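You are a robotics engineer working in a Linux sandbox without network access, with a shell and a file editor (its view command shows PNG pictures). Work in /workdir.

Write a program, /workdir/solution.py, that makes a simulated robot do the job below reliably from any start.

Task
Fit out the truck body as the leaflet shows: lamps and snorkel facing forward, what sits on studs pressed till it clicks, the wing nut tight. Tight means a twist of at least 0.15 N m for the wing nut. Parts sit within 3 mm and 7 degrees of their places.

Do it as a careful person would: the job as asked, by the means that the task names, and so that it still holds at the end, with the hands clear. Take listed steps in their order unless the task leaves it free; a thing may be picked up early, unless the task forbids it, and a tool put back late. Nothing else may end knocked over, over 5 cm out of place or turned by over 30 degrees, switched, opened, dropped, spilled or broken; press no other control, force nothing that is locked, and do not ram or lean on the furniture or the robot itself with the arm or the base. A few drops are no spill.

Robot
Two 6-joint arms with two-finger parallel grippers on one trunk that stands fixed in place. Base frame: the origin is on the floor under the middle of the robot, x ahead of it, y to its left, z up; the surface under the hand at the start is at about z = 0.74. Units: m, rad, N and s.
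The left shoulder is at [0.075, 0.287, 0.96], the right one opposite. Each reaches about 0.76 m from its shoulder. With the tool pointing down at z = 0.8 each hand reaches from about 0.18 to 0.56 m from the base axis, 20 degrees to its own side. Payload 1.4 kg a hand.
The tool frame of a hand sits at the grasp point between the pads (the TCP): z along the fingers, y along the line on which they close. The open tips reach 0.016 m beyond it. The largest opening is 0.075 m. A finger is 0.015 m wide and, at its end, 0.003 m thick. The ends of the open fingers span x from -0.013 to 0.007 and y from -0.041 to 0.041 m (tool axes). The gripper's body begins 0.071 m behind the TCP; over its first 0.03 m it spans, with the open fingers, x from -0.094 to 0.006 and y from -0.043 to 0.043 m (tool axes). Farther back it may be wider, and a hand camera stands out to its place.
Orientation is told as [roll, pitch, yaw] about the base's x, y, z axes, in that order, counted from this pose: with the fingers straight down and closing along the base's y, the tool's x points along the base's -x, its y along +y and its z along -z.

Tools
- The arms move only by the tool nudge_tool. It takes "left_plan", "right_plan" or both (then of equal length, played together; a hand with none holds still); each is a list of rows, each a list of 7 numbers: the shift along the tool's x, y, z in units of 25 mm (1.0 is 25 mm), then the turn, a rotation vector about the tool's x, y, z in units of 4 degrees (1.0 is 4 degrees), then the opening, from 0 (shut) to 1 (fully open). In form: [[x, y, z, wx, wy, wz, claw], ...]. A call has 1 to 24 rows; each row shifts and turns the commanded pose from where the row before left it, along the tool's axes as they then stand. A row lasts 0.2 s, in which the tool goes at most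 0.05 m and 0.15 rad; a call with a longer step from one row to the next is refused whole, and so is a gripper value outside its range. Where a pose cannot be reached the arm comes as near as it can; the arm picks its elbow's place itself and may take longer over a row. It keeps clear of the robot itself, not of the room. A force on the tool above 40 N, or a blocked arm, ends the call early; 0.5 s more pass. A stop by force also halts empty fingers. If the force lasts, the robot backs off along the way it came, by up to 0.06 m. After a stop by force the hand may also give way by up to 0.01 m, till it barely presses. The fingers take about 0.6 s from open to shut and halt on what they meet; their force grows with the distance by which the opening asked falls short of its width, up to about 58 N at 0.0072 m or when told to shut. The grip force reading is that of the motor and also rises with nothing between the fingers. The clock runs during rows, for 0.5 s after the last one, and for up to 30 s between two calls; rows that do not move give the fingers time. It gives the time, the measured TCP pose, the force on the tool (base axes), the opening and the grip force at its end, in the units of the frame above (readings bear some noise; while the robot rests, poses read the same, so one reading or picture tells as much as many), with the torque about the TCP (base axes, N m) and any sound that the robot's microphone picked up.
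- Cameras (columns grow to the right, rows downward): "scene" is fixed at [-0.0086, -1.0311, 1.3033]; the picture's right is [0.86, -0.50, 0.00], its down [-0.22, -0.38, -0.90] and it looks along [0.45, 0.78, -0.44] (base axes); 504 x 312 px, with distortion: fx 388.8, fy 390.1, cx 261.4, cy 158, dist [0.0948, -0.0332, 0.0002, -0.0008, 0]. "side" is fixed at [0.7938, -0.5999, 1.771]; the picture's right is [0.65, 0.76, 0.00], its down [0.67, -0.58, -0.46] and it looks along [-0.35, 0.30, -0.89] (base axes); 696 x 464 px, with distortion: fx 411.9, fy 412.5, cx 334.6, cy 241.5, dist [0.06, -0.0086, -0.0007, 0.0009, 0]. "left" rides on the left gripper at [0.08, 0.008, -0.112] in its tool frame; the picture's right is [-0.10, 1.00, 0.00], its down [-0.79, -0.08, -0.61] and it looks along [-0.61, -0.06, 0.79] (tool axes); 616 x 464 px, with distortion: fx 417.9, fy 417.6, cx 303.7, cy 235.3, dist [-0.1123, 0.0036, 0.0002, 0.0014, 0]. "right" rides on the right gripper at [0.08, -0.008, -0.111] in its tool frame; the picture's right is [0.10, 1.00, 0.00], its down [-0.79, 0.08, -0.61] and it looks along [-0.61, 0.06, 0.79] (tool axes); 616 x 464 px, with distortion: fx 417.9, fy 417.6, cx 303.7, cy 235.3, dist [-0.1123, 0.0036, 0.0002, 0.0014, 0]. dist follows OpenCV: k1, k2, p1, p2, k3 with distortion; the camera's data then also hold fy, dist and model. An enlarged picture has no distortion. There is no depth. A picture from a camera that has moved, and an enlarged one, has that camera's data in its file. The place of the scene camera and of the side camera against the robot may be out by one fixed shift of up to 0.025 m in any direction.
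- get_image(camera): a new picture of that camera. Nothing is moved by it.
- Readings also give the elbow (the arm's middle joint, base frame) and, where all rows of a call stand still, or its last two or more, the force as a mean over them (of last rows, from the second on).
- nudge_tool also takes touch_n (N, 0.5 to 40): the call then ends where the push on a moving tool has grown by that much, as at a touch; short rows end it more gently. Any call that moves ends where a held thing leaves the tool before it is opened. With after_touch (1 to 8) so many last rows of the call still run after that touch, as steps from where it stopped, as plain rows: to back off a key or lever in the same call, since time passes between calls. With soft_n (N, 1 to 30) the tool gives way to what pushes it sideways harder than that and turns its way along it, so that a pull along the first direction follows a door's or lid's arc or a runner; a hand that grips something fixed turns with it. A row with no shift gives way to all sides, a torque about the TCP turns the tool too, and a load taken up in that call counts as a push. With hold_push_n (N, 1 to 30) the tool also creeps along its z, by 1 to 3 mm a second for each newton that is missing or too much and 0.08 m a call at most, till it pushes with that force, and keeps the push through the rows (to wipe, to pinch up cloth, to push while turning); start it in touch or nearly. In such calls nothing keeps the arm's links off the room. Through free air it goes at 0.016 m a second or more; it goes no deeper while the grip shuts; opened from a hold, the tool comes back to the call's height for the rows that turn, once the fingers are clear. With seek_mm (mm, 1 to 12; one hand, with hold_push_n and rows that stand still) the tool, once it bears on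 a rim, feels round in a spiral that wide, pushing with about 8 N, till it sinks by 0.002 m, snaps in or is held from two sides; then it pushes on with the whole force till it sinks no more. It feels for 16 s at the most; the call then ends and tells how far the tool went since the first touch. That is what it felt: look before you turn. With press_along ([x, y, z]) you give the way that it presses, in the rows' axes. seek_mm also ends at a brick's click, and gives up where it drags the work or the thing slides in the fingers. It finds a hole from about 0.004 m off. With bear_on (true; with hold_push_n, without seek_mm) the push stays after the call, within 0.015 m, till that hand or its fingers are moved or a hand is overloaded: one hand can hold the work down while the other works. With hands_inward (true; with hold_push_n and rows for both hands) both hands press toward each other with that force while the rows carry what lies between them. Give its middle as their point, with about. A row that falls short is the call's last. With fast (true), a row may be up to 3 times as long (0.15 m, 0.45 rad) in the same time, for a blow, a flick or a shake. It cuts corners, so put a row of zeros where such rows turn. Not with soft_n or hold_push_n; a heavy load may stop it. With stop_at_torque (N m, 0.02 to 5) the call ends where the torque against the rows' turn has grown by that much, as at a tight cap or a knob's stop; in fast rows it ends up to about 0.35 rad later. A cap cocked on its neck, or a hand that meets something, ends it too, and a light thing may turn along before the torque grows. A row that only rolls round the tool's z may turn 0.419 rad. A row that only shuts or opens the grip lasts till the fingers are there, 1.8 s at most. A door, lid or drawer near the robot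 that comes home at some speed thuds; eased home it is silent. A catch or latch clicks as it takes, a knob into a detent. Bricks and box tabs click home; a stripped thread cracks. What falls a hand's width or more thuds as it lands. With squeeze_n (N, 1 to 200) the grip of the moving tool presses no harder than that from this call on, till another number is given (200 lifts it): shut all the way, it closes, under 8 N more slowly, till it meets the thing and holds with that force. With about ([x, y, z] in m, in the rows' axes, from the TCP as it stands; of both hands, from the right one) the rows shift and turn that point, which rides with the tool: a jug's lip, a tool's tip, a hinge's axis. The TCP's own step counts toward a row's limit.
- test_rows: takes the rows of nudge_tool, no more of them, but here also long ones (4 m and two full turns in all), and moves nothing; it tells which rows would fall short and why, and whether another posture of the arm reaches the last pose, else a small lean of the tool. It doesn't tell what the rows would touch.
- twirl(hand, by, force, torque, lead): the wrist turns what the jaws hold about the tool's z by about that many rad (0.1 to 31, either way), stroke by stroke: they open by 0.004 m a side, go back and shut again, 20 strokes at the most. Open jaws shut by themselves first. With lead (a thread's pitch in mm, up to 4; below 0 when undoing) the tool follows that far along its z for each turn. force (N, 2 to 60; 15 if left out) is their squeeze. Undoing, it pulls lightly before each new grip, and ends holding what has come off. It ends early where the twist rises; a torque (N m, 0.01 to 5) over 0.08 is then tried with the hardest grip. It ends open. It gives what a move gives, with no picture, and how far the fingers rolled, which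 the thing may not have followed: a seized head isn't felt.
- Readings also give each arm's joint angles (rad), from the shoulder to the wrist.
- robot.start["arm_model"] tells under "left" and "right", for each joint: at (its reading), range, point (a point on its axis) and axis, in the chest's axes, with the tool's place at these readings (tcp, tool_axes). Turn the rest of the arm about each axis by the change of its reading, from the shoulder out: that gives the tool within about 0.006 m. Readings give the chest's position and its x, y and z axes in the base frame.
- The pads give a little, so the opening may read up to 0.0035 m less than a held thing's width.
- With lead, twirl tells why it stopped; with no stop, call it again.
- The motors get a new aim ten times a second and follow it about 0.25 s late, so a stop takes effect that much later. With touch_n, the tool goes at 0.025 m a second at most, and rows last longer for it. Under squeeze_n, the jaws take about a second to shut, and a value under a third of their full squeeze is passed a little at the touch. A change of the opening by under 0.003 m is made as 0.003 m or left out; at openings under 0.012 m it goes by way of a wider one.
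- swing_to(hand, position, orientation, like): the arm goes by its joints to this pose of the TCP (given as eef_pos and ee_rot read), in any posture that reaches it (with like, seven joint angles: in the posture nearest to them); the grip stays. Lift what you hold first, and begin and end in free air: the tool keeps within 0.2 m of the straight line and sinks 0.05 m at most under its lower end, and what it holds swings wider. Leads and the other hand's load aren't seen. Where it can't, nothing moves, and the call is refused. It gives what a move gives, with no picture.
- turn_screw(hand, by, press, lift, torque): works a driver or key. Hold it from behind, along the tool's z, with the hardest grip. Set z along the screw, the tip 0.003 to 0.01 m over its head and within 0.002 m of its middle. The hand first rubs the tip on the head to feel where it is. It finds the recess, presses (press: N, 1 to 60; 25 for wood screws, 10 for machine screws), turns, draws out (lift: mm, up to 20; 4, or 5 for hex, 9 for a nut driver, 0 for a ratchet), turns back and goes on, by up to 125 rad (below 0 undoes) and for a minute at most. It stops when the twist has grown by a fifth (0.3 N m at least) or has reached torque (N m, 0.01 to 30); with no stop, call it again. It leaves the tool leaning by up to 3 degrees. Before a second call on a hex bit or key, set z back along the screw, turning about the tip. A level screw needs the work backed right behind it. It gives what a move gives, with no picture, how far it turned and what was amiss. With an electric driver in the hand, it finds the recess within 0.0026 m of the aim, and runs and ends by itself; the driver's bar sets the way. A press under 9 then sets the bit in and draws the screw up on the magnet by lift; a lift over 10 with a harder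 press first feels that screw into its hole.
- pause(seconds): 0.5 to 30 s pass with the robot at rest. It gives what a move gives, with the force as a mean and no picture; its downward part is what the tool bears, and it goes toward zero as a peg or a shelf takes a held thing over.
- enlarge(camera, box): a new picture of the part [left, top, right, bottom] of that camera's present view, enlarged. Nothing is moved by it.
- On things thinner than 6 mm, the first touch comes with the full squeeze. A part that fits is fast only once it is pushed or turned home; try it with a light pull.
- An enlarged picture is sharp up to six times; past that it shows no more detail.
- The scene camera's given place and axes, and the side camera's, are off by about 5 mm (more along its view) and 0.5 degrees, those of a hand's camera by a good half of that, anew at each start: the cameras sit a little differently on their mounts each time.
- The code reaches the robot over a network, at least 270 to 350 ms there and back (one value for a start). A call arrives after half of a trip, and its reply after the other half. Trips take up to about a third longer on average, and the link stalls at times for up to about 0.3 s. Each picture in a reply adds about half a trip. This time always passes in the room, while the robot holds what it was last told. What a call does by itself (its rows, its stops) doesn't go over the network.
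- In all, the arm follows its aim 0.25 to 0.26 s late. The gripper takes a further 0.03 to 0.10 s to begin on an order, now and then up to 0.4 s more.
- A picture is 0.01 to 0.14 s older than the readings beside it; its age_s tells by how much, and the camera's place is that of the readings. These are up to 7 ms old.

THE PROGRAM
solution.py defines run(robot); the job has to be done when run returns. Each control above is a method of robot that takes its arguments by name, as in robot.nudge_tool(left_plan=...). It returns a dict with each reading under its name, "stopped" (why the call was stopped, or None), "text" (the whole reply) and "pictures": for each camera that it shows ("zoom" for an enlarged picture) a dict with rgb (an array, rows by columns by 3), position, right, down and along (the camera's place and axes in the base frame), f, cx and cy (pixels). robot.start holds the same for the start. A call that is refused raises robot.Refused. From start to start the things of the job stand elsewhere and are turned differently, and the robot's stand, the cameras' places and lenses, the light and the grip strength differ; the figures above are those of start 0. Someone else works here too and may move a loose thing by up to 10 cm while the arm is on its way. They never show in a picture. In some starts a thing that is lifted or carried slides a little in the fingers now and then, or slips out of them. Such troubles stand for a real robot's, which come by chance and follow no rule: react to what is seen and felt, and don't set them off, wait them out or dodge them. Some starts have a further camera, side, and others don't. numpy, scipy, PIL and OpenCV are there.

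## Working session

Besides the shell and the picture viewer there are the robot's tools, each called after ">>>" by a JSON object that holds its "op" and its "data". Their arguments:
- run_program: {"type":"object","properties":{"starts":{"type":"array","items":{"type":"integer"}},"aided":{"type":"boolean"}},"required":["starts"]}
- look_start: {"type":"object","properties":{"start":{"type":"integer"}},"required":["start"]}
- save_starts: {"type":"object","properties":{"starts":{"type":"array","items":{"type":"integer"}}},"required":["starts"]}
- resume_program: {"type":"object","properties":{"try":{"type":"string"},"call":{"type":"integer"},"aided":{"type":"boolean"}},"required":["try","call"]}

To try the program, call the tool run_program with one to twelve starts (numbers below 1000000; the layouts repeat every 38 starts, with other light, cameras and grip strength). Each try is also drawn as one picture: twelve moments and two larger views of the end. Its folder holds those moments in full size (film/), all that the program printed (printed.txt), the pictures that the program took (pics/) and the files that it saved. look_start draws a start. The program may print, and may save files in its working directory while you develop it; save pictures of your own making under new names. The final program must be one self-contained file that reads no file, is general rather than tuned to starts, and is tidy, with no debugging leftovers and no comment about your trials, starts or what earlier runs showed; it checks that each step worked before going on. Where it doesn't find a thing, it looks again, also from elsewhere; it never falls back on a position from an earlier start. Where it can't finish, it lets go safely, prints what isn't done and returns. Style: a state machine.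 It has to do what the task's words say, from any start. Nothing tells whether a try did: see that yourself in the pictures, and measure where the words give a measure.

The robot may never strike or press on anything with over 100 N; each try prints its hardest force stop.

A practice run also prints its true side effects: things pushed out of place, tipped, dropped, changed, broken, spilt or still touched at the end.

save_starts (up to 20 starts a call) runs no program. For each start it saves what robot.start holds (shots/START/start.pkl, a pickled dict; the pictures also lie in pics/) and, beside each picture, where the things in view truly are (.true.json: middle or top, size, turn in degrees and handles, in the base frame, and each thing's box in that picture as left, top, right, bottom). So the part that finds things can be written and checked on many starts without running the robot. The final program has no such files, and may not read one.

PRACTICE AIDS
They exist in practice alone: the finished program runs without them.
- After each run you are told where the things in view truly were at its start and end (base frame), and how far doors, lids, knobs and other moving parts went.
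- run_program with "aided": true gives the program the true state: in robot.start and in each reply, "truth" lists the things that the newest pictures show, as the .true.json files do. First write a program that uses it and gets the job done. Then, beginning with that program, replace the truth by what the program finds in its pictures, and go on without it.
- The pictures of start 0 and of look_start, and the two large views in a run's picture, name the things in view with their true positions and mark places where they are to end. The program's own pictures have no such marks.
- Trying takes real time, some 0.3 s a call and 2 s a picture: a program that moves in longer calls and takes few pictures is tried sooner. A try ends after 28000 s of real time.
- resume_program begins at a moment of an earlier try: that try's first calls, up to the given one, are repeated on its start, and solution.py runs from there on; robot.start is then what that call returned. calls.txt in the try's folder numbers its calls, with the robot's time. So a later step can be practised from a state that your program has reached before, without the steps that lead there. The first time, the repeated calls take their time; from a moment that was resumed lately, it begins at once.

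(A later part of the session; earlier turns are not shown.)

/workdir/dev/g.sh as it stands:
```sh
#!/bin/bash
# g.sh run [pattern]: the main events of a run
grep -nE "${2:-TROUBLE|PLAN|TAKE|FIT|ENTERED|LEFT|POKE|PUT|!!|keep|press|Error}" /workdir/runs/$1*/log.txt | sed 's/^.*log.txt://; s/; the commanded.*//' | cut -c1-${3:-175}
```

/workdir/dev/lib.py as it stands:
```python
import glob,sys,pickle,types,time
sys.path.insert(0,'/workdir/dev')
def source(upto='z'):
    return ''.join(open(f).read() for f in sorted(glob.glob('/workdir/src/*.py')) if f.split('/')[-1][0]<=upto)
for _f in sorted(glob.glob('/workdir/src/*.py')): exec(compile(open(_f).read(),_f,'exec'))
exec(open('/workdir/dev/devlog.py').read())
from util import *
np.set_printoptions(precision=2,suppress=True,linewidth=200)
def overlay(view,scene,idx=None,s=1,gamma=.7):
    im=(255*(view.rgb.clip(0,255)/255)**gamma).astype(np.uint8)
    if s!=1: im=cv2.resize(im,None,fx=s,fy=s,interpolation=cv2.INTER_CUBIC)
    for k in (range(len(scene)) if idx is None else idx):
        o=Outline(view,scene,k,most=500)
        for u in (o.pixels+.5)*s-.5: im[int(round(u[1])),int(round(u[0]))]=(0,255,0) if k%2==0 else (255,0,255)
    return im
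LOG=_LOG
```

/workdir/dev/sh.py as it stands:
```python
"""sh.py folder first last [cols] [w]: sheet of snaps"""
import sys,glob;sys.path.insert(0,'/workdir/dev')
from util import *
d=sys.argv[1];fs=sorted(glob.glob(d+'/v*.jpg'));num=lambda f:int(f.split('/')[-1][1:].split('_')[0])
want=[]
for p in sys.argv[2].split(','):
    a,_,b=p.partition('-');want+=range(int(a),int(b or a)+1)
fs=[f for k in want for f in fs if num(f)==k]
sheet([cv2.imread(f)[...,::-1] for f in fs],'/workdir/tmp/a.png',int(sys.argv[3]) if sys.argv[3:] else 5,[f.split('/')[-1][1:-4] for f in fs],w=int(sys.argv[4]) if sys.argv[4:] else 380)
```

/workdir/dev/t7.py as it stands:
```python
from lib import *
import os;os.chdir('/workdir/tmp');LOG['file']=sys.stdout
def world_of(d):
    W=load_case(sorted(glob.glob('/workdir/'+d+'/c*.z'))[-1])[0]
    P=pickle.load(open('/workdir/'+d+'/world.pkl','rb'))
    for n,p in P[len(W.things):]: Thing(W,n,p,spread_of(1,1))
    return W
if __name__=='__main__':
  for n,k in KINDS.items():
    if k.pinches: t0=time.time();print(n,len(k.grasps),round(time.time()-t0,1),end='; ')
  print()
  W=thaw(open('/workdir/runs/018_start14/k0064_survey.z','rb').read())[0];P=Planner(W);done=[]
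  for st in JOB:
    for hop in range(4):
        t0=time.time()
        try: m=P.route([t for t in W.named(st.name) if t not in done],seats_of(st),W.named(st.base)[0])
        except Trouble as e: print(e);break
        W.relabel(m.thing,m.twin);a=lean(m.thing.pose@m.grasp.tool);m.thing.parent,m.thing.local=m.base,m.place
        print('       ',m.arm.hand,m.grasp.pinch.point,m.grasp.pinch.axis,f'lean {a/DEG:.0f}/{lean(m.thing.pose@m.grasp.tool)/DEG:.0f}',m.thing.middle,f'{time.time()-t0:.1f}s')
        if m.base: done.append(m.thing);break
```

>>> {"op": "run_program", "data": {"starts": [87,88,102,110,112,61,62,66], "aided": true}}

```text
start 87: the program ran to its end; ended at 2702 s after 1197 calls; force stops 0; side effects: none; picture: runs/057_start87/film.png
truly, at the start (base frame, m): truck body middle [0.541, -0.135, 0.818], turned -84.0 degrees; fuel can middle [0.282, -0.117, 0.763], turned 53.0 degrees; water can middle [0.333, 0.106, 0.763], turned -124.0 degrees; model extinguisher middle [0.427, 0.227, 0.763], turned -42.0 degrees; spare tyre middle [0.602, 0.232, 0.757], turned -44.0 degrees; roof rack middle [0.53, -0.61, 0.756], turned -19.0 degrees; spot lamp middle [0.34, -0.129, 0.747], turned -47.0 degrees; spot lamp middle [0.346, -0.03, 0.747], turned -91.0 degrees; spot lamp middle [0.223, -0.248, 0.747], turned 24.0 degrees; spot lamp middle [0.193, -0.537, 0.747], turned -164.0 degrees; recovery board middle [0.207, -0.032, 0.756], turned -84.0 degrees; recovery board middle [0.257, -0.026, 0.756], turned -84.0 degrees; cargo case middle [0.227, -0.404, 0.754], turned -133.0 degrees; snorkel middle [0.27, -0.323, 0.748], turned -67.0 degrees; winch middle [0.378, -0.696, 0.751], turned -93.0 degrees; bull bar middle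 [0.311, -0.537, 0.748], turned -120.0 degrees
truly, at the end (base frame, m): truck body middle [0.396, -0.239, 0.818], turned -87.0 degrees; fuel can middle [0.271, 0.362, 0.763], turned 40.0 degrees; water can middle [0.333, 0.106, 0.763], turned -124.0 degrees; model extinguisher middle [0.427, 0.227, 0.763], turned -42.0 degrees; spare tyre middle [0.602, 0.232, 0.757], turned -44.0 degrees; roof rack middle [0.395, -0.231, 0.906], turned -87.0 degrees; spot lamp middle [0.379, -0.292, 0.916], turned -87.0 degrees; spot lamp middle [0.455, -0.288, 0.916], turned -87.0 degrees; spot lamp middle [0.341, -0.293, 0.916], turned -87.0 degrees; spot lamp middle [0.417, -0.29, 0.916], turned -87.0 degrees; recovery board middle [0.196, -0.055, 0.756], turned -55.0 degrees; recovery board middle [0.442, -0.219, 0.905], turned 93.0 degrees; cargo case middle [0.395, -0.221, 0.915], turned -87.0 degrees; snorkel middle [0.321, -0.34, 0.864], turned -87.0 degrees; winch middle [0.407, -0.466, 0.79], turned -86.0 degrees; bull bar middle [0.275, -0.613, 0.767], turned -179.0 degrees
t 2693.6 cpu 544 pics 480 fitted 9 failures 12.0

start 88: the program ran to its end; ended at 3994 s after 1914 calls; force stops 0; side effects: none; picture: runs/057_start88/film.png
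truly, at the start (base frame, m): truck body middle [0.501, -0.172, 0.818], turned -88.0 degrees; fuel can middle [0.593, 0.283, 0.763], turned -10.0 degrees; water can middle [0.36, 0.186, 0.763], turned 80.0 degrees; model extinguisher middle [0.239, 0.146, 0.763], turned 43.0 degrees; spare tyre middle [0.59, 0.15, 0.757], turned -8.0 degrees; roof rack middle [0.575, -0.528, 0.756], turned 70.0 degrees; spot lamp middle [0.305, -0.54, 0.747], turned 153.0 degrees; spot lamp middle [0.31, -0.199, 0.747], turned -162.0 degrees; spot lamp middle [0.382, -0.551, 0.747], turned 118.0 degrees; spot lamp middle [0.427, -0.457, 0.747], turned 90.0 degrees; recovery board middle [0.297, -0.005, 0.756], turned -68.0 degrees; recovery board middle [0.343, 0.014, 0.756], turned -68.0 degrees; cargo case middle [0.248, -0.205, 0.754], turned -99.0 degrees; snorkel middle [0.313, -0.587, 0.748], turned 31.0 degrees; winch middle [0.363, -0.485, 0.751], turned -104.0 degrees; bull bar middle [0.268, -0.344, 0.748], turned -179.0 degrees
truly, at the end (base frame, m): truck body middle [0.487, -0.182, 0.818], turned -99.0 degrees; fuel can middle [0.468, 0.032, 0.827], turned 81.0 degrees; water can middle [0.465, 0.011, 0.827], turned -99.0 degrees; model extinguisher middle [0.46, -0.019, 0.827], turned -28.0 degrees; spare tyre middle [0.549, -0.033, 0.821], turned 14.0 degrees; roof rack middle [0.489, -0.174, 0.906], turned -99.0 degrees; spot lamp middle [0.423, -0.224, 0.916], turned -99.0 degrees; spot lamp middle [0.498, -0.236, 0.916], turned -98.0 degrees; spot lamp middle [0.461, -0.23, 0.916], turned -99.0 degrees; spot lamp middle [0.536, -0.242, 0.916], turned -97.0 degrees; recovery board middle [0.537, -0.171, 0.905], turned 81.0 degrees; recovery board middle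 [0.444, -0.157, 0.905], turned -99.0 degrees; cargo case middle [0.49, -0.164, 0.915], turned -99.0 degrees; snorkel middle [0.394, -0.265, 0.864], turned -98.0 degrees; winch middle [0.453, -0.406, 0.79], turned 81.0 degrees; bull bar middle [0.453, -0.406, 0.814], turned -98.0 degrees
Everything is fitted.
t 3994.3 cpu 315 pics 515 fitted 17 failures 5.5

start 102: the program ran to its end; ended at 2944 s after 1332 calls; force stops 0; side effects: none; picture: runs/057_start102/film.png
truly, at the start (base frame, m): truck body middle [0.42, -0.174, 0.818], turned -91.0 degrees; fuel can middle [0.319, 0.176, 0.763], turned 91.0 degrees; water can middle [0.258, 0.153, 0.763], turned 180.0 degrees; model extinguisher middle [0.457, 0.149, 0.763], turned -1.0 degrees; spare tyre middle [0.493, 0.241, 0.757], turned 124.0 degrees; roof rack middle [0.682, -0.46, 0.756], turned -37.0 degrees; spot lamp middle [0.588, -0.259, 0.747], turned 72.0 degrees; spot lamp middle [0.21, -0.501, 0.747], turned 28.0 degrees; spot lamp middle [0.283, -0.147, 0.747], turned 41.0 degrees; spot lamp middle [0.312, -0.696, 0.747], turned 110.0 degrees; recovery board middle [0.226, 0.045, 0.756], turned -92.0 degrees; recovery board middle [0.276, 0.043, 0.756], turned -92.0 degrees; cargo case middle [0.254, -0.383, 0.754], turned -56.0 degrees; snorkel middle [0.573, -0.2, 0.748], turned 95.0 degrees; winch middle [0.252, -0.305, 0.751], turned 99.0 degrees; bull bar middle [0.334, -0.56, 0.748], turned -158.0 degrees
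truly, at the end (base frame, m): truck body middle [0.428, -0.178, 0.818], turned -93.0 degrees; fuel can middle [0.387, 0.032, 0.827], turned 87.0 degrees; water can middle [0.387, 0.01, 0.827], turned 86.0 degrees; model extinguisher middle [0.384, -0.018, 0.827], turned -59.0 degrees; spare tyre middle [0.474, -0.024, 0.821], turned 101.0 degrees; roof rack middle [0.428, -0.17, 0.906], turned -93.0 degrees; spot lamp middle [0.482, -0.233, 0.916], turned -93.0 degrees; spot lamp middle [0.444, -0.231, 0.916], turned -94.0 degrees; spot lamp middle [0.368, -0.226, 0.916], turned -94.0 degrees; spot lamp middle [0.406, -0.229, 0.916], turned -93.0 degrees; recovery board middle [0.382, -0.157, 0.905], turned -93.0 degrees; recovery board middle [0.476, -0.163, 0.905], turned 87.0 degrees; cargo case middle [0.429, -0.16, 0.915], turned -93.0 degrees; snorkel middle [0.342, -0.27, 0.864], turned -91.0 degrees; winch middle [0.415, -0.405, 0.79], turned -94.0 degrees; bull bar middle [0.415, -0.405, 0.814], turned -93.0 degrees
Everything is fitted.
t 2943.4 cpu 274 pics 411 fitted 17 failures 1

start 110: the program ran to its end; ended at 3826 s after 1832 calls; force stops 0; side effects: none; picture: runs/057_start110/film.png
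truly, at the start (base frame, m): truck body middle [0.67, 0.041, 0.818], turned 87.0 degrees; fuel can middle [0.526, 0.294, 0.763], turned -100.0 degrees; water can middle [0.374, 0.281, 0.763], turned -132.0 degrees; model extinguisher middle [0.496, 0.138, 0.763], turned -2.0 degrees; spare tyre middle [0.621, 0.397, 0.757], turned 11.0 degrees; roof rack middle [0.767, -0.325, 0.756], turned -84.0 degrees; spot lamp middle [0.381, -0.195, 0.747], turned 166.0 degrees; spot lamp middle [0.459, -0.268, 0.747], turned -57.0 degrees; spot lamp middle [0.527, 0.032, 0.747], turned -38.0 degrees; spot lamp middle [0.358, -0.08, 0.747], turned -50.0 degrees; recovery board middle [0.38, 0.017, 0.756], turned -109.0 degrees; recovery board middle [0.427, 0.0, 0.756], turned -109.0 degrees; cargo case middle [0.361, 0.205, 0.754], turned -113.0 degrees; snorkel middle [0.57, -0.253, 0.748], turned 132.0 degrees; winch middle [0.418, -0.352, 0.751], turned -171.0 degrees; bull bar middle [0.575, -0.471, 0.748], turned -123.0 degrees
truly, at the end (base frame, m): truck body middle [0.587, 0.046, 0.818], turned 114.0 degrees; fuel can middle [0.718, -0.123, 0.827], turned -66.0 degrees; water can middle [0.709, -0.102, 0.827], turned -66.0 degrees; model extinguisher middle [0.698, -0.076, 0.827], turned -67.0 degrees; spare tyre middle [0.615, -0.112, 0.821], turned 62.0 degrees; roof rack middle [0.59, 0.039, 0.906], turned 114.0 degrees; spot lamp middle [0.583, 0.101, 0.916], turned 114.0 degrees; spot lamp middle [0.618, 0.117, 0.916], turned 113.0 degrees; spot lamp middle [0.514, 0.071, 0.916], turned 115.0 degrees; spot lamp middle [0.549, 0.086, 0.916], turned 113.0 degrees; recovery board middle [0.551, 0.011, 0.905], turned -67.0 degrees; recovery board middle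 [0.637, 0.049, 0.905], turned 114.0 degrees; cargo case middle [0.594, 0.03, 0.915], turned 114.0 degrees; snorkel middle [0.621, 0.167, 0.864], turned 114.0 degrees; winch middle [0.495, 0.254, 0.79], turned 113.0 degrees; bull bar middle [0.495, 0.254, 0.814], turned 114.0 degrees
t 3826.2 cpu 304 pics 527 fitted 17 failures 12.5

start 112: the program ran to its end; ended at 3176 s after 1530 calls; force stops 0; side effects: none; picture: runs/057_start112/film.png
truly, at the start (base frame, m): truck body middle [0.424, -0.082, 0.818], turned -91.0 degrees; fuel can middle [0.307, 0.294, 0.763], turned 17.0 degrees; water can middle [0.181, 0.251, 0.763], turned -26.0 degrees; model extinguisher middle [0.443, 0.194, 0.763], turned 36.0 degrees; spare tyre middle [0.499, 0.289, 0.757], turned -152.0 degrees; roof rack middle [0.515, -0.501, 0.756], turned 23.0 degrees; spot lamp middle [0.233, -0.325, 0.747], turned 180.0 degrees; spot lamp middle [0.568, -0.034, 0.747], turned -42.0 degrees; spot lamp middle [0.311, -0.456, 0.747], turned -179.0 degrees; spot lamp middle [0.215, -0.08, 0.747], turned 26.0 degrees; recovery board middle [0.227, 0.023, 0.756], turned -58.0 degrees; recovery board middle [0.27, 0.05, 0.756], turned -58.0 degrees; cargo case middle [0.272, -0.218, 0.754], turned 164.0 degrees; snorkel middle [0.3, -0.397, 0.748], turned 117.0 degrees; winch middle [0.308, -0.559, 0.751], turned -119.0 degrees; bull bar middle [0.203, -0.445, 0.748], turned 5.0 degrees
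truly, at the end (base frame, m): truck body middle [0.439, -0.084, 0.818], turned -91.0 degrees; fuel can middle [0.39, 0.124, 0.827], turned 89.0 degrees; water can middle [0.39, 0.102, 0.827], turned 90.0 degrees; model extinguisher middle [0.389, 0.074, 0.827], turned -175.0 degrees; spare tyre middle [0.479, 0.071, 0.821], turned -18.0 degrees; roof rack middle [0.439, -0.076, 0.906], turned -91.0 degrees; spot lamp middle [0.495, -0.137, 0.916], turned -92.0 degrees; spot lamp middle [0.381, -0.135, 0.916], turned -91.0 degrees; spot lamp middle [0.457, -0.136, 0.916], turned -90.0 degrees; spot lamp middle [0.419, -0.135, 0.916], turned -92.0 degrees; recovery board middle [0.392, -0.065, 0.905], turned 89.0 degrees; recovery board middle [0.486, -0.067, 0.905], turned -91.0 degrees; cargo case middle [0.439, -0.066, 0.915], turned -91.0 degrees; snorkel middle [0.358, -0.18, 0.864], turned -92.0 degrees; winch middle [0.436, -0.311, 0.79], turned -91.0 degrees; bull bar middle [0.436, -0.311, 0.814], turned -91.0 degrees
Everything is fitted.
t 3175.6 cpu 282 pics 478 fitted 17 failures 0

start 61: the program ran to its end; ended at 3672 s after 1746 calls; force stops 0; side effects: none; picture: runs/057_start61/film.png
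truly, at the start (base frame, m): truck body middle [0.522, -0.101, 0.818], turned -90.0 degrees; fuel can middle [0.659, 0.008, 0.763], turned -121.0 degrees; water can middle [0.356, 0.288, 0.763], turned 106.0 degrees; model extinguisher middle [0.424, 0.419, 0.763], turned -148.0 degrees; spare tyre middle [0.617, 0.291, 0.757], turned 54.0 degrees; roof rack middle [0.548, -0.477, 0.756], turned 148.0 degrees; spot lamp middle [0.658, -0.049, 0.747], turned 85.0 degrees; spot lamp middle [0.294, -0.186, 0.747], turned -179.0 degrees; spot lamp middle [0.305, -0.077, 0.747], turned 36.0 degrees; recovery board middle [0.327, 0.02, 0.756], turned -90.0 degrees; recovery board middle [0.377, 0.02, 0.756], turned -90.0 degrees; cargo case middle [0.299, -0.309, 0.754], turned 43.0 degrees; snorkel middle [0.378, -0.29, 0.748], turned 132.0 degrees; winch middle [0.406, -0.421, 0.751], turned 102.0 degrees; bull bar middle [0.349, -0.512, 0.748], turned -85.0 degrees; cool box middle [0.467, 0.251, 0.758], turned -25.0 degrees
truly, at the end (base frame, m): truck body middle [0.528, -0.105, 0.818], turned -92.0 degrees; fuel can middle [0.482, 0.105, 0.827], turned -92.0 degrees; water can middle [0.482, 0.083, 0.827], turned -92.0 degrees; model extinguisher middle [0.481, 0.054, 0.827], turned 94.0 degrees; spare tyre middle [0.57, 0.05, 0.821], turned 31.0 degrees; roof rack middle [0.528, -0.097, 0.906], turned -92.0 degrees; spot lamp middle [0.469, -0.154, 0.916], turned -92.0 degrees; spot lamp middle [0.545, -0.157, 0.916], turned -93.0 degrees; spot lamp middle [0.583, -0.158, 0.916], turned -92.0 degrees; spot lamp middle [0.507, -0.156, 0.916], turned -91.0 degrees; recovery board middle [0.575, -0.088, 0.905], turned -92.0 degrees; recovery board middle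 [0.481, -0.085, 0.905], turned -92.0 degrees; cargo case middle [0.528, -0.087, 0.915], turned 88.0 degrees; snorkel middle [0.445, -0.199, 0.864], turned -89.0 degrees; winch middle [0.521, -0.332, 0.79], turned 88.0 degrees; bull bar middle [0.521, -0.332, 0.814], turned -92.0 degrees
Everything is fitted.
t 3671.6 cpu 327 pics 501 fitted 17 failures 3.5

start 62: the program ran to its end; ended at 3666 s after 1705 calls; force stops 0; side effects: none; picture: runs/057_start62/film.png
truly, at the start (base frame, m): truck body middle [0.537, -0.212, 0.818], turned -91.0 degrees; fuel can middle [0.416, 0.289, 0.763], turned 131.0 degrees; water can middle [0.328, 0.009, 0.763], turned 102.0 degrees; model extinguisher middle [0.579, 0.26, 0.763], turned -153.0 degrees; spare tyre middle [0.477, 0.164, 0.757], turned -130.0 degrees; roof rack middle [0.579, -0.566, 0.756], turned -166.0 degrees; spot lamp middle [0.344, -0.534, 0.747], turned -113.0 degrees; spot lamp middle [0.351, -0.237, 0.747], turned -171.0 degrees; spot lamp middle [0.391, -0.415, 0.747], turned -66.0 degrees; spot lamp middle [0.395, -0.347, 0.747], turned 98.0 degrees; recovery board middle [0.327, -0.091, 0.756], turned -76.0 degrees; recovery board middle [0.376, -0.079, 0.756], turned -76.0 degrees; cargo case middle [0.337, -0.179, 0.754], turned -8.0 degrees; snorkel middle [0.353, -0.337, 0.748], turned -177.0 degrees; winch middle [0.307, -0.636, 0.751], turned -11.0 degrees; bull bar middle [0.418, -0.652, 0.748], turned -19.0 degrees
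truly, at the end (base frame, m): truck body middle [0.508, -0.223, 0.818], turned -100.0 degrees; fuel can middle [0.491, -0.009, 0.827], turned 80.0 degrees; water can middle [0.488, -0.031, 0.827], turned 80.0 degrees; model extinguisher middle [0.482, -0.06, 0.827], turned 141.0 degrees; spare tyre middle [0.571, -0.075, 0.821], turned -173.0 degrees; roof rack middle [0.509, -0.216, 0.906], turned -99.0 degrees; spot lamp middle [0.443, -0.265, 0.916], turned -100.0 degrees; spot lamp middle [0.518, -0.277, 0.916], turned -99.0 degrees; spot lamp middle [0.556, -0.284, 0.916], turned -99.0 degrees; spot lamp middle [0.481, -0.271, 0.916], turned -99.0 degrees; recovery board middle [0.557, -0.213, 0.905], turned -99.0 degrees; recovery board middle [0.464, -0.198, 0.905], turned -100.0 degrees; cargo case middle [0.511, -0.205, 0.915], turned 81.0 degrees; snorkel middle [0.413, -0.306, 0.864], turned -97.0 degrees; winch middle [0.47, -0.447, 0.79], turned -100.0 degrees; bull bar middle [0.47, -0.447, 0.814], turned -100.0 degrees
Everything is fitted.
t 3666.2 cpu 338 pics 526 fitted 17 failures 3.5

start 66: the program ran to its end; ended at 3928 s after 1889 calls; force stops 0; side effects: none; picture: runs/057_start66/film.png
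truly, at the start (base frame, m): truck body middle [0.552, -0.139, 0.818], turned -82.0 degrees; fuel can middle [0.481, 0.19, 0.763], turned 51.0 degrees; water can middle [0.536, 0.409, 0.763], turned -133.0 degrees; model extinguisher middle [0.393, -0.056, 0.763], turned -155.0 degrees; spare tyre middle [0.741, 0.263, 0.757], turned 7.0 degrees; roof rack middle [0.636, -0.528, 0.756], turned -91.0 degrees; spot lamp middle [0.303, -0.312, 0.747], turned 119.0 degrees; spot lamp middle [0.305, -0.195, 0.747], turned 123.0 degrees; spot lamp middle [0.378, -0.303, 0.747], turned -57.0 degrees; spot lamp middle [0.337, -0.117, 0.747], turned -83.0 degrees; recovery board middle [0.322, 0.064, 0.756], turned -117.0 degrees; recovery board middle [0.366, 0.042, 0.756], turned -117.0 degrees; cargo case middle [0.365, -0.238, 0.754], turned -107.0 degrees; snorkel middle [0.416, -0.653, 0.748], turned -40.0 degrees; winch middle [0.36, -0.435, 0.751], turned -117.0 degrees; bull bar middle [0.411, -0.507, 0.778], turned -76.0 degrees
truly, at the end (base frame, m): truck body middle [0.525, -0.147, 0.818], turned -93.0 degrees; fuel can middle [0.483, 0.064, 0.827], turned 87.0 degrees; water can middle [0.482, 0.042, 0.827], turned 87.0 degrees; model extinguisher middle [0.481, 0.013, 0.827], turned 5.0 degrees; spare tyre middle [0.571, 0.008, 0.821], turned 6.0 degrees; roof rack middle [0.526, -0.139, 0.906], turned -93.0 degrees; spot lamp middle [0.58, -0.201, 0.916], turned -93.0 degrees; spot lamp middle [0.542, -0.199, 0.916], turned -93.0 degrees; spot lamp middle [0.466, -0.196, 0.916], turned -92.0 degrees; spot lamp middle [0.504, -0.197, 0.916], turned -93.0 degrees; recovery board middle [0.479, -0.126, 0.905], turned 88.0 degrees; recovery board middle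 [0.573, -0.131, 0.905], turned 87.0 degrees; cargo case middle [0.526, -0.129, 0.915], turned 87.0 degrees; snorkel middle [0.441, -0.24, 0.864], turned -91.0 degrees; winch middle [0.515, -0.373, 0.79], turned -93.0 degrees; bull bar middle [0.515, -0.373, 0.814], turned -93.0 degrees
Everything is fitted.
t 3927.8 cpu 354 pics 590 fitted 17 failures 3.5
```

```bash
cd /workdir; for s in 87 110 88 102 61 62 66; do echo "== $s"; dev/g.sh 057_start$s 'TROUBLE|Error' 170; done
```

```text
== 87
190: 131.6 TROUBLE fetch the cooler is not where it was
508: 600.6 TROUBLE tow the right arm was stopped
1139:1364.9 TROUBLE fetch the fingers missed the board
1156:1395.9 TROUBLE fetch the board is not where it was
1250:1459.2 TROUBLE choose no hold on the board was found
1254:1459.2 TROUBLE choose no hold on the board was found
1258:1459.2 TROUBLE choose no hold on the board was found
1262:1459.2 TROUBLE choose no hold on the board was found
1266:1459.2 TROUBLE choose no hold on the board was found
1270:1459.2 TROUBLE choose no hold on the board was found
1274:1459.2 TROUBLE choose no hold on the board was found
1708:2104.2 TROUBLE put_down the bull bar is not where it was
1990:2337.2 TROUBLE fetch the board is not where it was
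2262:2545.0 TROUBLE choose no bull bar was found
== 110
2106:2371.2 TROUBLE fit the bull bar did not go into its place
2373:2691.9 TROUBLE fetch the cooler is not where it was
2643:2973.4 TROUBLE put_down the left arm cannot reach that far
2989:3592.6 TROUBLE tow the right arm was stopped
3009:3616.9 TROUBLE tow the right arm was stopped
3026:3636.8 TROUBLE tow the right arm was stopped
3066:3677.2 TROUBLE tow the right arm does not get where it should
3087:3705.5 TROUBLE tow the right arm was stopped
3109:3729.5 TROUBLE tow the right arm was stopped
3129:3752.8 TROUBLE tow the right arm was stopped
3150:3775.2 TROUBLE tow the right arm was stopped
3171:3800.2 TROUBLE tow the right arm was stopped
3189:3821.1 TROUBLE tow the right arm was stopped
== 88
1072:1181.4 TROUBLE fetch the snorkel is not where it was
1256:1470.1 TROUBLE fetch the right arm does not get where it should
1810:2168.3 TROUBLE fit the fuel can did not go into its place
2080:2542.6 TROUBLE fit the fuel can did not go into its place
2767:3645.0 TROUBLE screw the left arm does not get where it should
2814:3708.0 TROUBLE screw the left arm does not get where it should
== 102
1300:1498.3 TROUBLE fetch the right arm does not get where it should
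== 61
648: 597.2 TROUBLE fetch the lamp is not where it was
1405:1461.1 TROUBLE fit the lamp did not go into its place
1895:1988.7 TROUBLE fetch the fingers missed the snorkel
1965:2085.7 TROUBLE fetch the right arm does not get where it should
== 62
392: 349.1 TROUBLE fetch the snorkel is not where it was
694: 691.1 TROUBLE fetch the right arm cannot reach there
699: 691.1 TROUBLE fetch the right arm cannot reach there
915:1019.9 TROUBLE tow the right arm was stopped
== 66
208: 154.9 TROUBLE fetch the right arm does not get where it should
1234:1392.3 TROUBLE fetch the lamp is not where it was
1915:2106.8 TROUBLE fetch the right arm does not get where it should
2703:3103.8 TROUBLE fit the left arm does not get where it should
```

```bash
cd /workdir; sed -n 2940,3100p runs/057_start110/log.txt | grep -v '   see\|   grid\|   finger\|-> v' | cut -c1-230
```

```text
3558.1   tow [44.05 -7.97 0 0 0 -11.31] [25 -15.05 0 0 0 -6.88] [-13.90 2 0.40] TRUE [1.1, 3.2, -0.9] c [0.454, 0.095, 0.818] yaw 98.0 tilt 0 z [0.74, 0.896]
3560.8   tow [49.60 -7.91 0 0 0 -12.32] [25 -19.00 0 0 0 -6.88] [-14.90 1.60 -0.10] TRUE [-0.0, 3.2, -0.8] c [0.461, 0.091, 0.818] yaw 100.0 tilt 0 z [0.74, 0.896]
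3563.6   tow [52.52 -5.66 0 0 0 -13.37] [25 -21.84 0 0 0 -6.88] [-15.80 2.50 0.30] TRUE [0.4, 3.4, -1.0] c [0.472, 0.085, 0.818] yaw 101.0 tilt 0 z [0.74, 0.896]
3566.4   tow [55.33 -3.68 0 0 0 -14.46] [25 -23.67 0 0 0 -6.88] [-15.20 2.40 0.10] TRUE [0.7, 3.3, -0.9] c [0.483, 0.079, 0.818] yaw 102.0 tilt 0 z [0.74, 0.896]
3569.3   tow [58.62 -2.04 0 0 0 -15.43] [25 -24.70 0 0 0 -6.88] [-16.30 1.50 -0.50] TRUE [0.4, 2.9, -0.8] c [0.493, 0.073, 0.818] yaw 103.0 tilt 0 z [0.74, 0.896]
3572.2   tow [61.52 -0.87 0 0 0 -16.37] [25 -25 0 0 0 -6.88] [-16.50 1.60 0.80] TRUE [0.7, 3.0, -0.8] c [0.504, 0.068, 0.818] yaw 104.0 tilt 0 z [0.74, 0.896]
3575.0   tow [66.13 -0.28 0 0 0 -16.95] [25 -25 0 0 0 -6.88] [-16.30 1.40 -0.10] TRUE [0.7, 3.5, -0.6] c [0.513, 0.064, 0.818] yaw 105.0 tilt 0 z [0.74, 0.896]
3577.8   tow [67.91 0.29 0 0 0 -18.11] [25 -24.85 0 0 0 -6.88] [-17.70 1.10 0.40] TRUE [0.8, 3.0, -0.7] c [0.525, 0.059, 0.818] yaw 106.0 tilt 0 z [0.74, 0.896]
3580.6   tow [72.99 -0.11 0 0 0 -18.70] [25 -24.91 0 0 0 -6.88] [-17.80 2.60 -0.30] TRUE [0.3, 3.5, -0.5] c [0.533, 0.056, 0.818] yaw 107.0 tilt 0 z [0.74, 0.896]
3583.3   tow [76.74 -0.23 0 0 0 -19.45] [25 -25 0 0 0 -6.88] [-17.90 1.50 -0.10] TRUE [0.4, 3.3, -0.4] c [0.543, 0.052, 0.818] yaw 107.0 tilt 0 z [0.74, 0.896]
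3586.2   tow [79.16 0.26 0 0 0 -20.17] [25 -24.87 0 0 0 -6.88] [-19.70 2 -1] TRUE [1.1, 2.8, -0.4] c [0.555, 0.047, 0.818] yaw 108.0 tilt 0 z [0.74, 0.896]
3589.1   tow [79.72 0.46 0 0 0 -20.96] [25 -24.64 0 0 0 -6.88] [-19.80 1 0.30] TRUE [1.1, 2.9, -0.4] c [0.568, 0.043, 0.818] yaw 109.0 tilt 0 z [0.74, 0.896]
3592.6   !! nudge_tool stopped in row 5 (right hand): the arm was blocked; the commanded pose is now the measured one ['stopped in row 5 (right hand): the arm was blocked; the commanded pose is now the measured one']
3592.6 TROUBLE tow the right arm was stopped
3597.5 == keep 1711 17  wall 2335 cpu 294 span [-0.10 -0.63 0.52 0.65]
3597.5 PLAN tow [8.81 8.71 8.61 8.51 8.41 5.41]
3597.5 TAKE truck right (-228.9, 60, 80) [1 0 0] lean 23.10 q [0.19 0.91 1.11 0.67 1.52 -0.11]
3607.1   settled 0 1.08
3611.4     trim 2.53 [0 -5 0 0 0 -2] [1 -0 -1 0 -0 -1]
3613.0     trim 1.99 [0 -4 0 0 3 7] [-0 -0 -1 -2 3 7]
3613.0   settled 2 1.56
3614.4   shut 4.90 of 5.00 54.10 [0.32 4.43 1.53 -0.73 0.02 -0.06]
3616.9   !! nudge_tool stopped in row 5 (right hand): the arm was blocked; the commanded pose is now the measured one ['stopped in row 5 (right hand): the arm was blocked; the commanded pose is now the measured one']
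3616.9 TROUBLE tow the right arm was stopped
3622.2 == keep 1724 17  wall 2345 cpu 295 span [-0.10 -0.63 0.52 0.65]
3622.2 PLAN tow [10.31 10.21 10.11 10.01 9.91 6.91]
3622.2 TAKE truck right (-228.9, 60, 80) [1 0 0] lean 22.97 q [0.19 0.91 1.11 0.67 1.52 -0.11]
3630.4   settled 0 1.53
3633.1   settled 0 1.33
3634.5   shut 4.90 of 5.00 53.70 [-0.72 0.37 0.13 -0.64 -0.31 -0.85]
3636.8   !! nudge_tool stopped in row 5 (right hand): the arm was blocked; the commanded pose is now the measured one ['stopped in row 5 (right hand): the arm was blocked; the commanded pose is now the measured one']
3636.8 TROUBLE tow the right arm was stopped
3641.7 == keep 1735 17  wall 2353 cpu 296 span [-0.10 -0.63 0.52 0.65]
3641.7 PLAN tow [11.00 10.90 10.80 10.70 10.60 7.60]
3641.7 TAKE truck right (-105, 92.4, 80) [0 1 0] lean 36.82 q [0.30 1.05 0.87 1.19 0.92 -1.60]
3662.5     trim 3.09 [-5 0 0 0 -24 43] [-3 -7 -16 5 -23 44]
3664.1     trim 7.57 [22 0 0 0 80 24] [24 1 23 -10 75 22]
3665.8     trim 5.75 [-23 0 0 0 -67 -32] [-26 7 0 5 -63 -34]
3665.8   settled 3 3.54
3670.6     trim 2.50 [0 0 0 0 -13 20] [-0 1 6 0 -9 19]
3672.3     trim 2.53 [-7 0 0 0 -24 -16] [-5 -7 -2 1 -19 -15]
3673.9     trim 3.72 [10 0 0 0 39 3] [7 4 -19 8 36 1]
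3675.5     trim 5.01 [18 0 0 0 40 29] [20 -5 -21 5 40 28]
3677.2     trim 9.03 [-9 12 15 2 -23 -21] [-11 25 -45 27 -31 -18]
3677.2   settled 5 11.49
3677.2 TROUBLE tow the right arm does not get where it should
3680.5 == keep 1757 17  wall 2371 cpu 299 span [-0.10 -0.63 0.52 0.65]
3680.5 PLAN tow [11.30 11.35 11.25 11.15 11.05 8.05]
3680.5 TAKE truck right (-228.9, 60, 80) [1 0 0] lean 22.72 q [0.19 1.03 0.89 0.79 1.50 -0.17]
3695.6   settled 0 1.94
3699.9     trim 2.92 [0 5 -1 -11 0 0] [1 4 -6 -4 2 1]
3701.5     trim 1.96 [0 3 0 0 0 -1] [1 -2 5 -3 0 -2]
3701.5   settled 2 1.37
3703.2   shut 4.90 of 5.00 54.20 [-0.42 1.22 -1.45 -0.52 -0.53 -1.34]
3705.5   !! nudge_tool stopped in row 5 (right hand): the arm was blocked; the commanded pose is now the measured one ['stopped in row 5 (right hand): the arm was blocked; the commanded pose is now the measured one']
3705.5 TROUBLE tow the right arm was stopped
3710.6 == keep 1771 17  wall 2382 cpu 301 span [-0.10 -0.63 0.52 0.65]
3710.6 PLAN tow [12.42 12.32 12.22 12.13 12.03 9.03]
3710.6 TAKE truck right (-228.9, 0, 80) [1 0 0] lean 37.68 q [0.19 1.03 0.96 0.45 1.46 -0.14]
```

```bash
cd /workdir; sed -n 1095,1260p runs/057_start87/log.txt | grep -v '   grid\|   finger' | cut -c1-200 | grep -v 'see .* \(truck\|rack\|lamp\|can\|tyre\|cooler\|extinguisher\|nut\|case\|snorkel\|winch\|bull\|leaflet\)'
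```

```text
1319.8    see right board  0.80 261.82 0.81 [-0.18 -0.06 0.55 -0.09 -0.21 0.09]
1319.8    -> v202_1319_right.jpg
1319.8   hover 0.42 [-0.12 0.48 11.05 0.47 -0.06 0.01] [0.25 0.14 0.41 0.40 0.22 0.19]
1322.9   landed [0.49 -0.83 1.95 -0.87 -0.16 -0.02] F [-3.50 0.50 2]
1324.9   !! nudge_tool None ['heard: snap']
1324.9   press 24.00 F [-4 -0.30 23.80] clicks 1
1327.8 ENTERED board 0
1333.0    see right board wide 0.80 320.48 0.72 [-0.30 0.65 0.41 0.82 0.56 0.01]
1333.0    -> v203_1333_right.jpg
1333.0 LEFT board True True [0.14 -0.29 0.70 -0.32 0.40 0.04] TRUE [-1.9, -1.1, -0.3] c [0.464, -0.222, 0.905] yaw 94.0 tilt 0 z [0.901, 0.909]
1333.0 == keep 601 6  wall 1033 cpu 176 span [-0.20 -0.90 0.42 0.38]
1333.0 PLAN board direct inf best inf further 0.00 take inf final 0.47 121
1333.0 PLAN rescue board 2.40 5.23
1333.0 TAKE board left [36.11 -4.11 7.45] [0.90 0.39 -0.21] lean 33.95 q [-0.74 0.65 2.15 0.29 2.15 -1.14]
1347.2    see left board  0.83 316.27 0.76 [0.26 -0.10 0.11 -0.09 -0.15 0.03]
1347.2    see left pallet  0.65 322.92 9.02 [0.48 0.82 0.96 0.38 0.29 -0.12]
1347.2    -> v204_1347_left.jpg
1347.2    see left board  0.85 316.34 1.93 [0.15 -0.25 0.12 -0.07 -0.02 0.05]
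1347.2    -> v205_1347_left.jpg
1351.0    see left board  0.82 311.91 8.00 [-1.51 -0.08 -2.20 -0.14 -0.21 0.09]
1351.0    -> v206_1351_left.jpg
1353.2     trim 2.24 [2 0 0 -9 2 0] [2 1 -0 -10 3 0]
1353.2   settled 1 1.08
1355.9    see left board  0.85 412.64 5.06 [-1.17 -0.14 -1.83 -0.26 0.07 0.06]
1355.9    -> v207_1355_left.jpg
1358.1     trim 1.39 [-3 0 0 -8 -3 0] [-9 -1 -0 -15 -2 -0]
1359.7     trim 2.41 [4 0 0 9 -6 -7] [2 1 -0 2 -1 -7]
1361.3     trim 2.40 [5 0 0 9 -4 0] [2 -0 0 8 -2 2]
1362.9     trim 1.79 [4 0 0 0 -2 6] [1 0 1 -3 0 4]
1362.9   settled 4 1.34
1364.9   shut 0.00 of 36.00 40.00 [2.37 -1.65 -0.21 0.39 0.05 0.54]
1364.9 TROUBLE fetch the fingers missed the board
1370.0 == keep 619 6  wall 1051 cpu 180 span [-0.20 -0.90 0.42 0.38]
1370.0 BERTH [0.42 -0.24] [0.42 -0.24] []
1370.0 PLAN board direct inf best inf further 0.00 take inf final 0.47 121
1370.0 PLAN rescue board 2.69 8.19
1370.0 TAKE board right [42.75 -2.16 5.23] [0.11 0.91 0.40] lean 24.00 q [0.99 0.91 1.46 1.06 1.22 -0.65]
1395.9    see right pallet  0.86 162.18 12.57 [0.09 0.88 -0.28 -0.14 -0.63 0.30]
1395.9    see right board wide 0.17 185.51 0.22 [0.75 -0.41 -0.12 0.03 0.19 3.25]
1395.9    -> v208_1395_right.jpg
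1395.9    see right board wide 0.40 152.89 22.09 [-21.81 -4.27 -1.29 -0.44 -0.08 -0.64]
1395.9    -> v209_1395_right.jpg
1395.9    see right board wide 0.17 204.95 0.80 [0.97 0.58 -0.49 -0.14 0.70 0.25]
1395.9    -> v210_1395_right.jpg
1395.9 TROUBLE fetch the board is not where it was
1395.9 scan right [0.76 -0.37 2.01 1.10 1.65 -0.96] 30.97 88.67 ['board']
1405.5    see right pallet  0.61 459.57 6.66 [-0.60 0.52 0.58 -0.41 -0.39 0.05]
1405.5    case 33
1405.5   identify right ('board',) [0.20 -0.06 0.76] board q 0.53 l 2.05 shown 0.84 room -1.10 [0.20 -0.05 0.74]
1405.5    -> v211_1405_right.jpg
1405.5    -> v212_1405_right.jpg
1405.5 scan left [-0.54 -0.27 1.91 1.34 1.55 -0.01] 12.90 62.34 ['board']
1416.3    see left pallet  0.68 498.43 6.58 [1.18 0.70 1.72 0.15 0.53 -0.39]
1416.3    see left board  0.75 134.45 0.50 [-1.42 -0.68 0.53 -0.17 -0.05 -0.11]
1416.3    case 34
1416.3   identify left ('board',) [0.20 -0.05 0.76] board q 0.42 l 1.69 shown 0.74 room 0.69 [0.19 -0.05 0.76]
1416.3    -> v213_1416_left.jpg
1416.3    -> v214_1416_left.jpg
1416.3 scan left [-0.71 -0.30 1.87 1.11 1.52 0.23] 7.32 51.38 ['board']
1422.6    see left pallet  0.71 457.54 2.32 [1.09 0.20 1.58 0.16 0.38 -0.31]
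1422.6    case 35
1422.6   identify left ('board',) [0.20 -0.05 0.76] board q 0.42 l 1.26 shown 0.92 room 0.53 [0.19 -0.05 0.76]
1422.6    -> v215_1422_left.jpg
1422.6    -> v216_1422_left.jpg
1422.6 scan right [-0.87 0.05 1.47 1.37 1.64 -1.68] 7.90 45.16 ['board']
1434.7    see right pallet  0.86 93.18 2.33 [-4.15 1.59 3.44 -0.36 -0.44 0.15]
1434.7    -> v217_1434_right.jpg
1434.7 scan left [0.21 -0.25 1.82 1.21 1.58 -0.75] 5.74 38.44 ['board']
1443.5    -> v218_1443_left.jpg
1443.5 scan right [0.53 -0.20 1.63 1.32 1.65 -1.68] 4.77 33.57 ['board']
1452.4    see right board  0.79 13.08 0.77 [-1.00 2.28 -0.72 1.21 -1.46 1.38]
1452.4    see right pallet  0.55 302.33 8.57 [4.61 1.39 -8.26 -0.02 0.10 0.15]
1452.4    case 36
1452.4   identify right ('board',) [0.21 -0.07 0.76] board q 0.61 l 2.05 shown 0.79 room -2.94 [0.19 -0.05 0.74]
1452.4    -> v219_1452_right.jpg
1452.4    -> v220_1452_right.jpg
1452.4 scan right [1.04 -0.22 1.69 1.23 1.64 -1.89] 15.59 43.24 ['board']
1459.2    see right pallet  0.66 500.78 2.80 [0.07 0.30 0.35 0.13 -0.26 0.20]
1459.2    case 37
1459.2   identify right ('board',) [0.20 -0.06 0.76] board q 0.66 l 2.02 shown 0.87 room -2.38 [0.20 -0.05 0.74]
1459.2    see right board wide 0.67 352.08 15.50 [0.60 0.44 -3.09 1.46 -1.05 -0.09]
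1459.2    -> v221_1459_right.jpg
1459.2    -> v222_1459_right.jpg
1459.2 == keep 650 6  wall 1111 cpu 200 span [-0.20 -0.90 0.42 0.40]
1459.2 BERTH [0.42 -0.24] [0.42 -0.24] []
1459.2 PLAN board direct inf best inf further 0.00 take inf final 0.47 121
1459.2 TROUBLE choose no hold on the board was found
1459.2 == keep 650 6  wall 1129 cpu 210 span [-0.20 -0.90 0.42 0.40]
1459.2 BERTH [0.42 -0.24] [0.42 -0.24] []
1459.2 PLAN board direct inf best inf further 0.00 take inf final 0.47 121
1459.2 TROUBLE choose no hold on the board was found
1459.2 == keep 650 6  wall 1140 cpu 219 span [-0.20 -0.90 0.42 0.40]
1459.2 BERTH [0.42 -0.24] [0.42 -0.24] []
1459.2 PLAN board direct inf best inf further 0.00 take inf final 0.47 121
1459.2 TROUBLE choose no hold on the board was found
1459.2 == keep 650 6  wall 1149 cpu 227 span [-0.20 -0.90 0.42 0.40]
1459.2 BERTH [0.42 -0.24] [0.42 -0.24] []
```

```bash
cd /workdir; rm -f tmp/a.png; python dev/sh.py runs/057_start87 204-209,211,215,221 3 500
```

```text
(no output)
```

View /workdir/tmp/a.png

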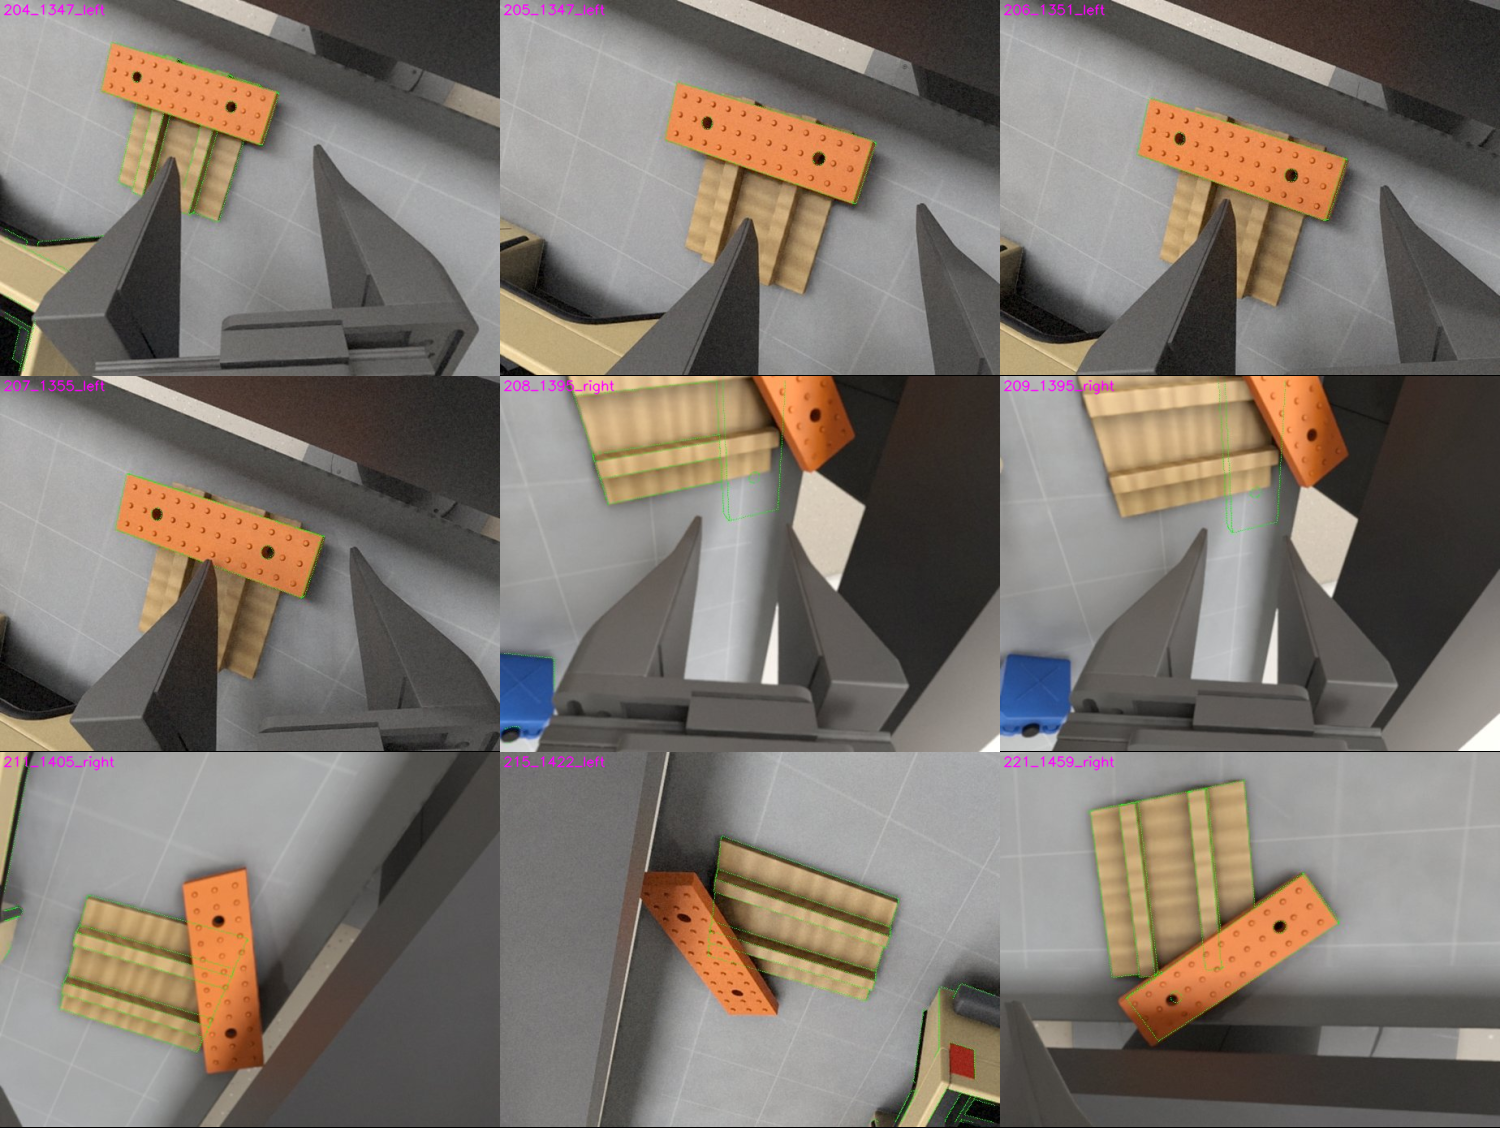

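```bash
cd /workdir; sed -n 2895,2941p runs/057_start110/log.txt | grep -v '   see\|   grid\|   finger\|-> v' | cut -c1-230; ls runs/057_start110 | grep '^j' | tail -18; cat tmp/t7.py; grep -h 'TAKE truck' runs/05[4-7]_*/log.txt | awk '{print $4,$5,$6,$7}' | sort | uniq -c
```

```text
3516.3 PLAN tow [6.58 6.60 7.24 8.74 8.64 8.55 8.46 8.38 8.31 5.37]
3516.3 TAKE truck right (-228.9, 60, 80) [1 0 0] lean 22.40 q [0.70 0.20 2.25 0.36 1.84 0.75]
3530.5     trim 3.36 [0 10 0 0 4 3] [1 11 -0 0 4 7]
3530.5   settled 1 0.33
3534.8     trim 2.68 [0 3 3 1 7 3] [0 3 -1 10 7 4]
3534.8   settled 1 0.76
3536.4   shut 4.90 of 5.00 54.40 [0.03 0.51 -0.80 0.50 0.28 0.23]
3538.3   tow [-1.50 3.99 0 0 0 -0.85] [-0.75 2.00 0 0 0 -0.42] [-12.80 -1.10 0.20] TRUE [1.2, 2.8, -1.3] c [0.404, 0.11, 0.818] yaw 87.0 tilt 0 z [0.74, 0.896]
3541.2   tow [7.15 1.51 0 0 0 -2.08] [2.83 2.75 0 0 0 -1.47] [-12.50 -1.60 0.90] TRUE [0.3, 3.1, -1.1] c [0.408, 0.109, 0.818] yaw 89.0 tilt 0 z [0.74, 0.896]
3544.0   tow [13.57 -1.08 0 0 0 -4.14] [9.61 2.21 0 0 0 -3.54] [-13.80 -2.60 0.20] TRUE [1.2, 1.5, -1.3] c [0.416, 0.106, 0.818] yaw 91.0 tilt 0 z [0.74, 0.896]
3546.9   tow [20.51 -3.59 0 0 0 -5.37] [19.87 0.42 0 0 0 -6.22] [-15.80 -3 1.40] TRUE [0.5, 1.9, -1.3] c [0.422, 0.105, 0.818] yaw 92.0 tilt 0 z [0.74, 0.896]
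3549.7   tow [28.37 -6.44 0 0 0 -6.56] [25 -2.80 0 0 0 -6.88] [-14.30 -4.30 1.20] TRUE [0.8, 2.0, -1.4] c [0.428, 0.104, 0.818] yaw 93.0 tilt 0 z [0.74, 0.896]
3552.5   tow [34.43 -8.31 0 0 0 -8.21] [25 -6.95 0 0 0 -6.88] [-16.90 -0.60 2.30] TRUE [0.5, 2.0, -1.5] c [0.435, 0.102, 0.818] yaw 95.0 tilt 0 z [0.74, 0.896]
3555.3   tow [38.80 -8.22 0 0 0 -9.88] [25 -11.07 0 0 0 -6.88] [-15.20 0.20 1.30] TRUE [0.8, 3.1, -1.2] c [0.445, 0.099, 0.818] yaw 97.0 tilt 0 z [0.74, 0.896]
j1325_13.z
j1360_14.z
j1397_15.z
j1430_16.z
j1466_16.z
j1503_16nut.z
j1659_16tight.z
j1660_17.z
j1711_17.z
j1724_17.z
j1735_17.z
j1757_17.z
j1771_17.z
j1784_17.z
j1796_17.z
j1808_17.z
j1821_17.z
j1832_17.z
exec(open('/workdir/dev/lib.py').read())
import glob
run=sys.argv[1];T=pickle.load(open(f'/workdir/runs/{run}/trace.pkl','rb'))
for a in sys.argv[2:]:
    t0,t1=map(float,a.split('-'))
    for e in T:
        if t0<=e['t']<=t1:
            h=e['hand'];q,aim,_,F,w=e[h];o='left' if h=='right' else 'right'
            print(e['t'],e['control'][:5],h,'q',q,'aim-q',((aim-q)*1e3).round(),'F',F,'tcp',forward(h,q)[:3,3].round(3).tolist(),'shy',round(shyness(forward(h,aim)[None])[0]*1e3),'other',forward(o,e[o][0])[:3,3])
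    print()
      3 left (-105, -92.4, 80)
      6 left (-105, 92.4, 80)
     23 left (-125, -92.4, 80)
     10 left (-145, -92.4, 80)
      1 left (-145, 92.4, 80)
      1 left (-228.9, 0, 80)
     19 right (-105, -92.4, 80)
      6 right (-105, 92.4, 80)
      4 right (-125, 92.4, 80)
      1 right (-145, 92.4, 80)
      2 right (-228.9, 0, 80)
      7 right (-228.9, 60, 80)
```

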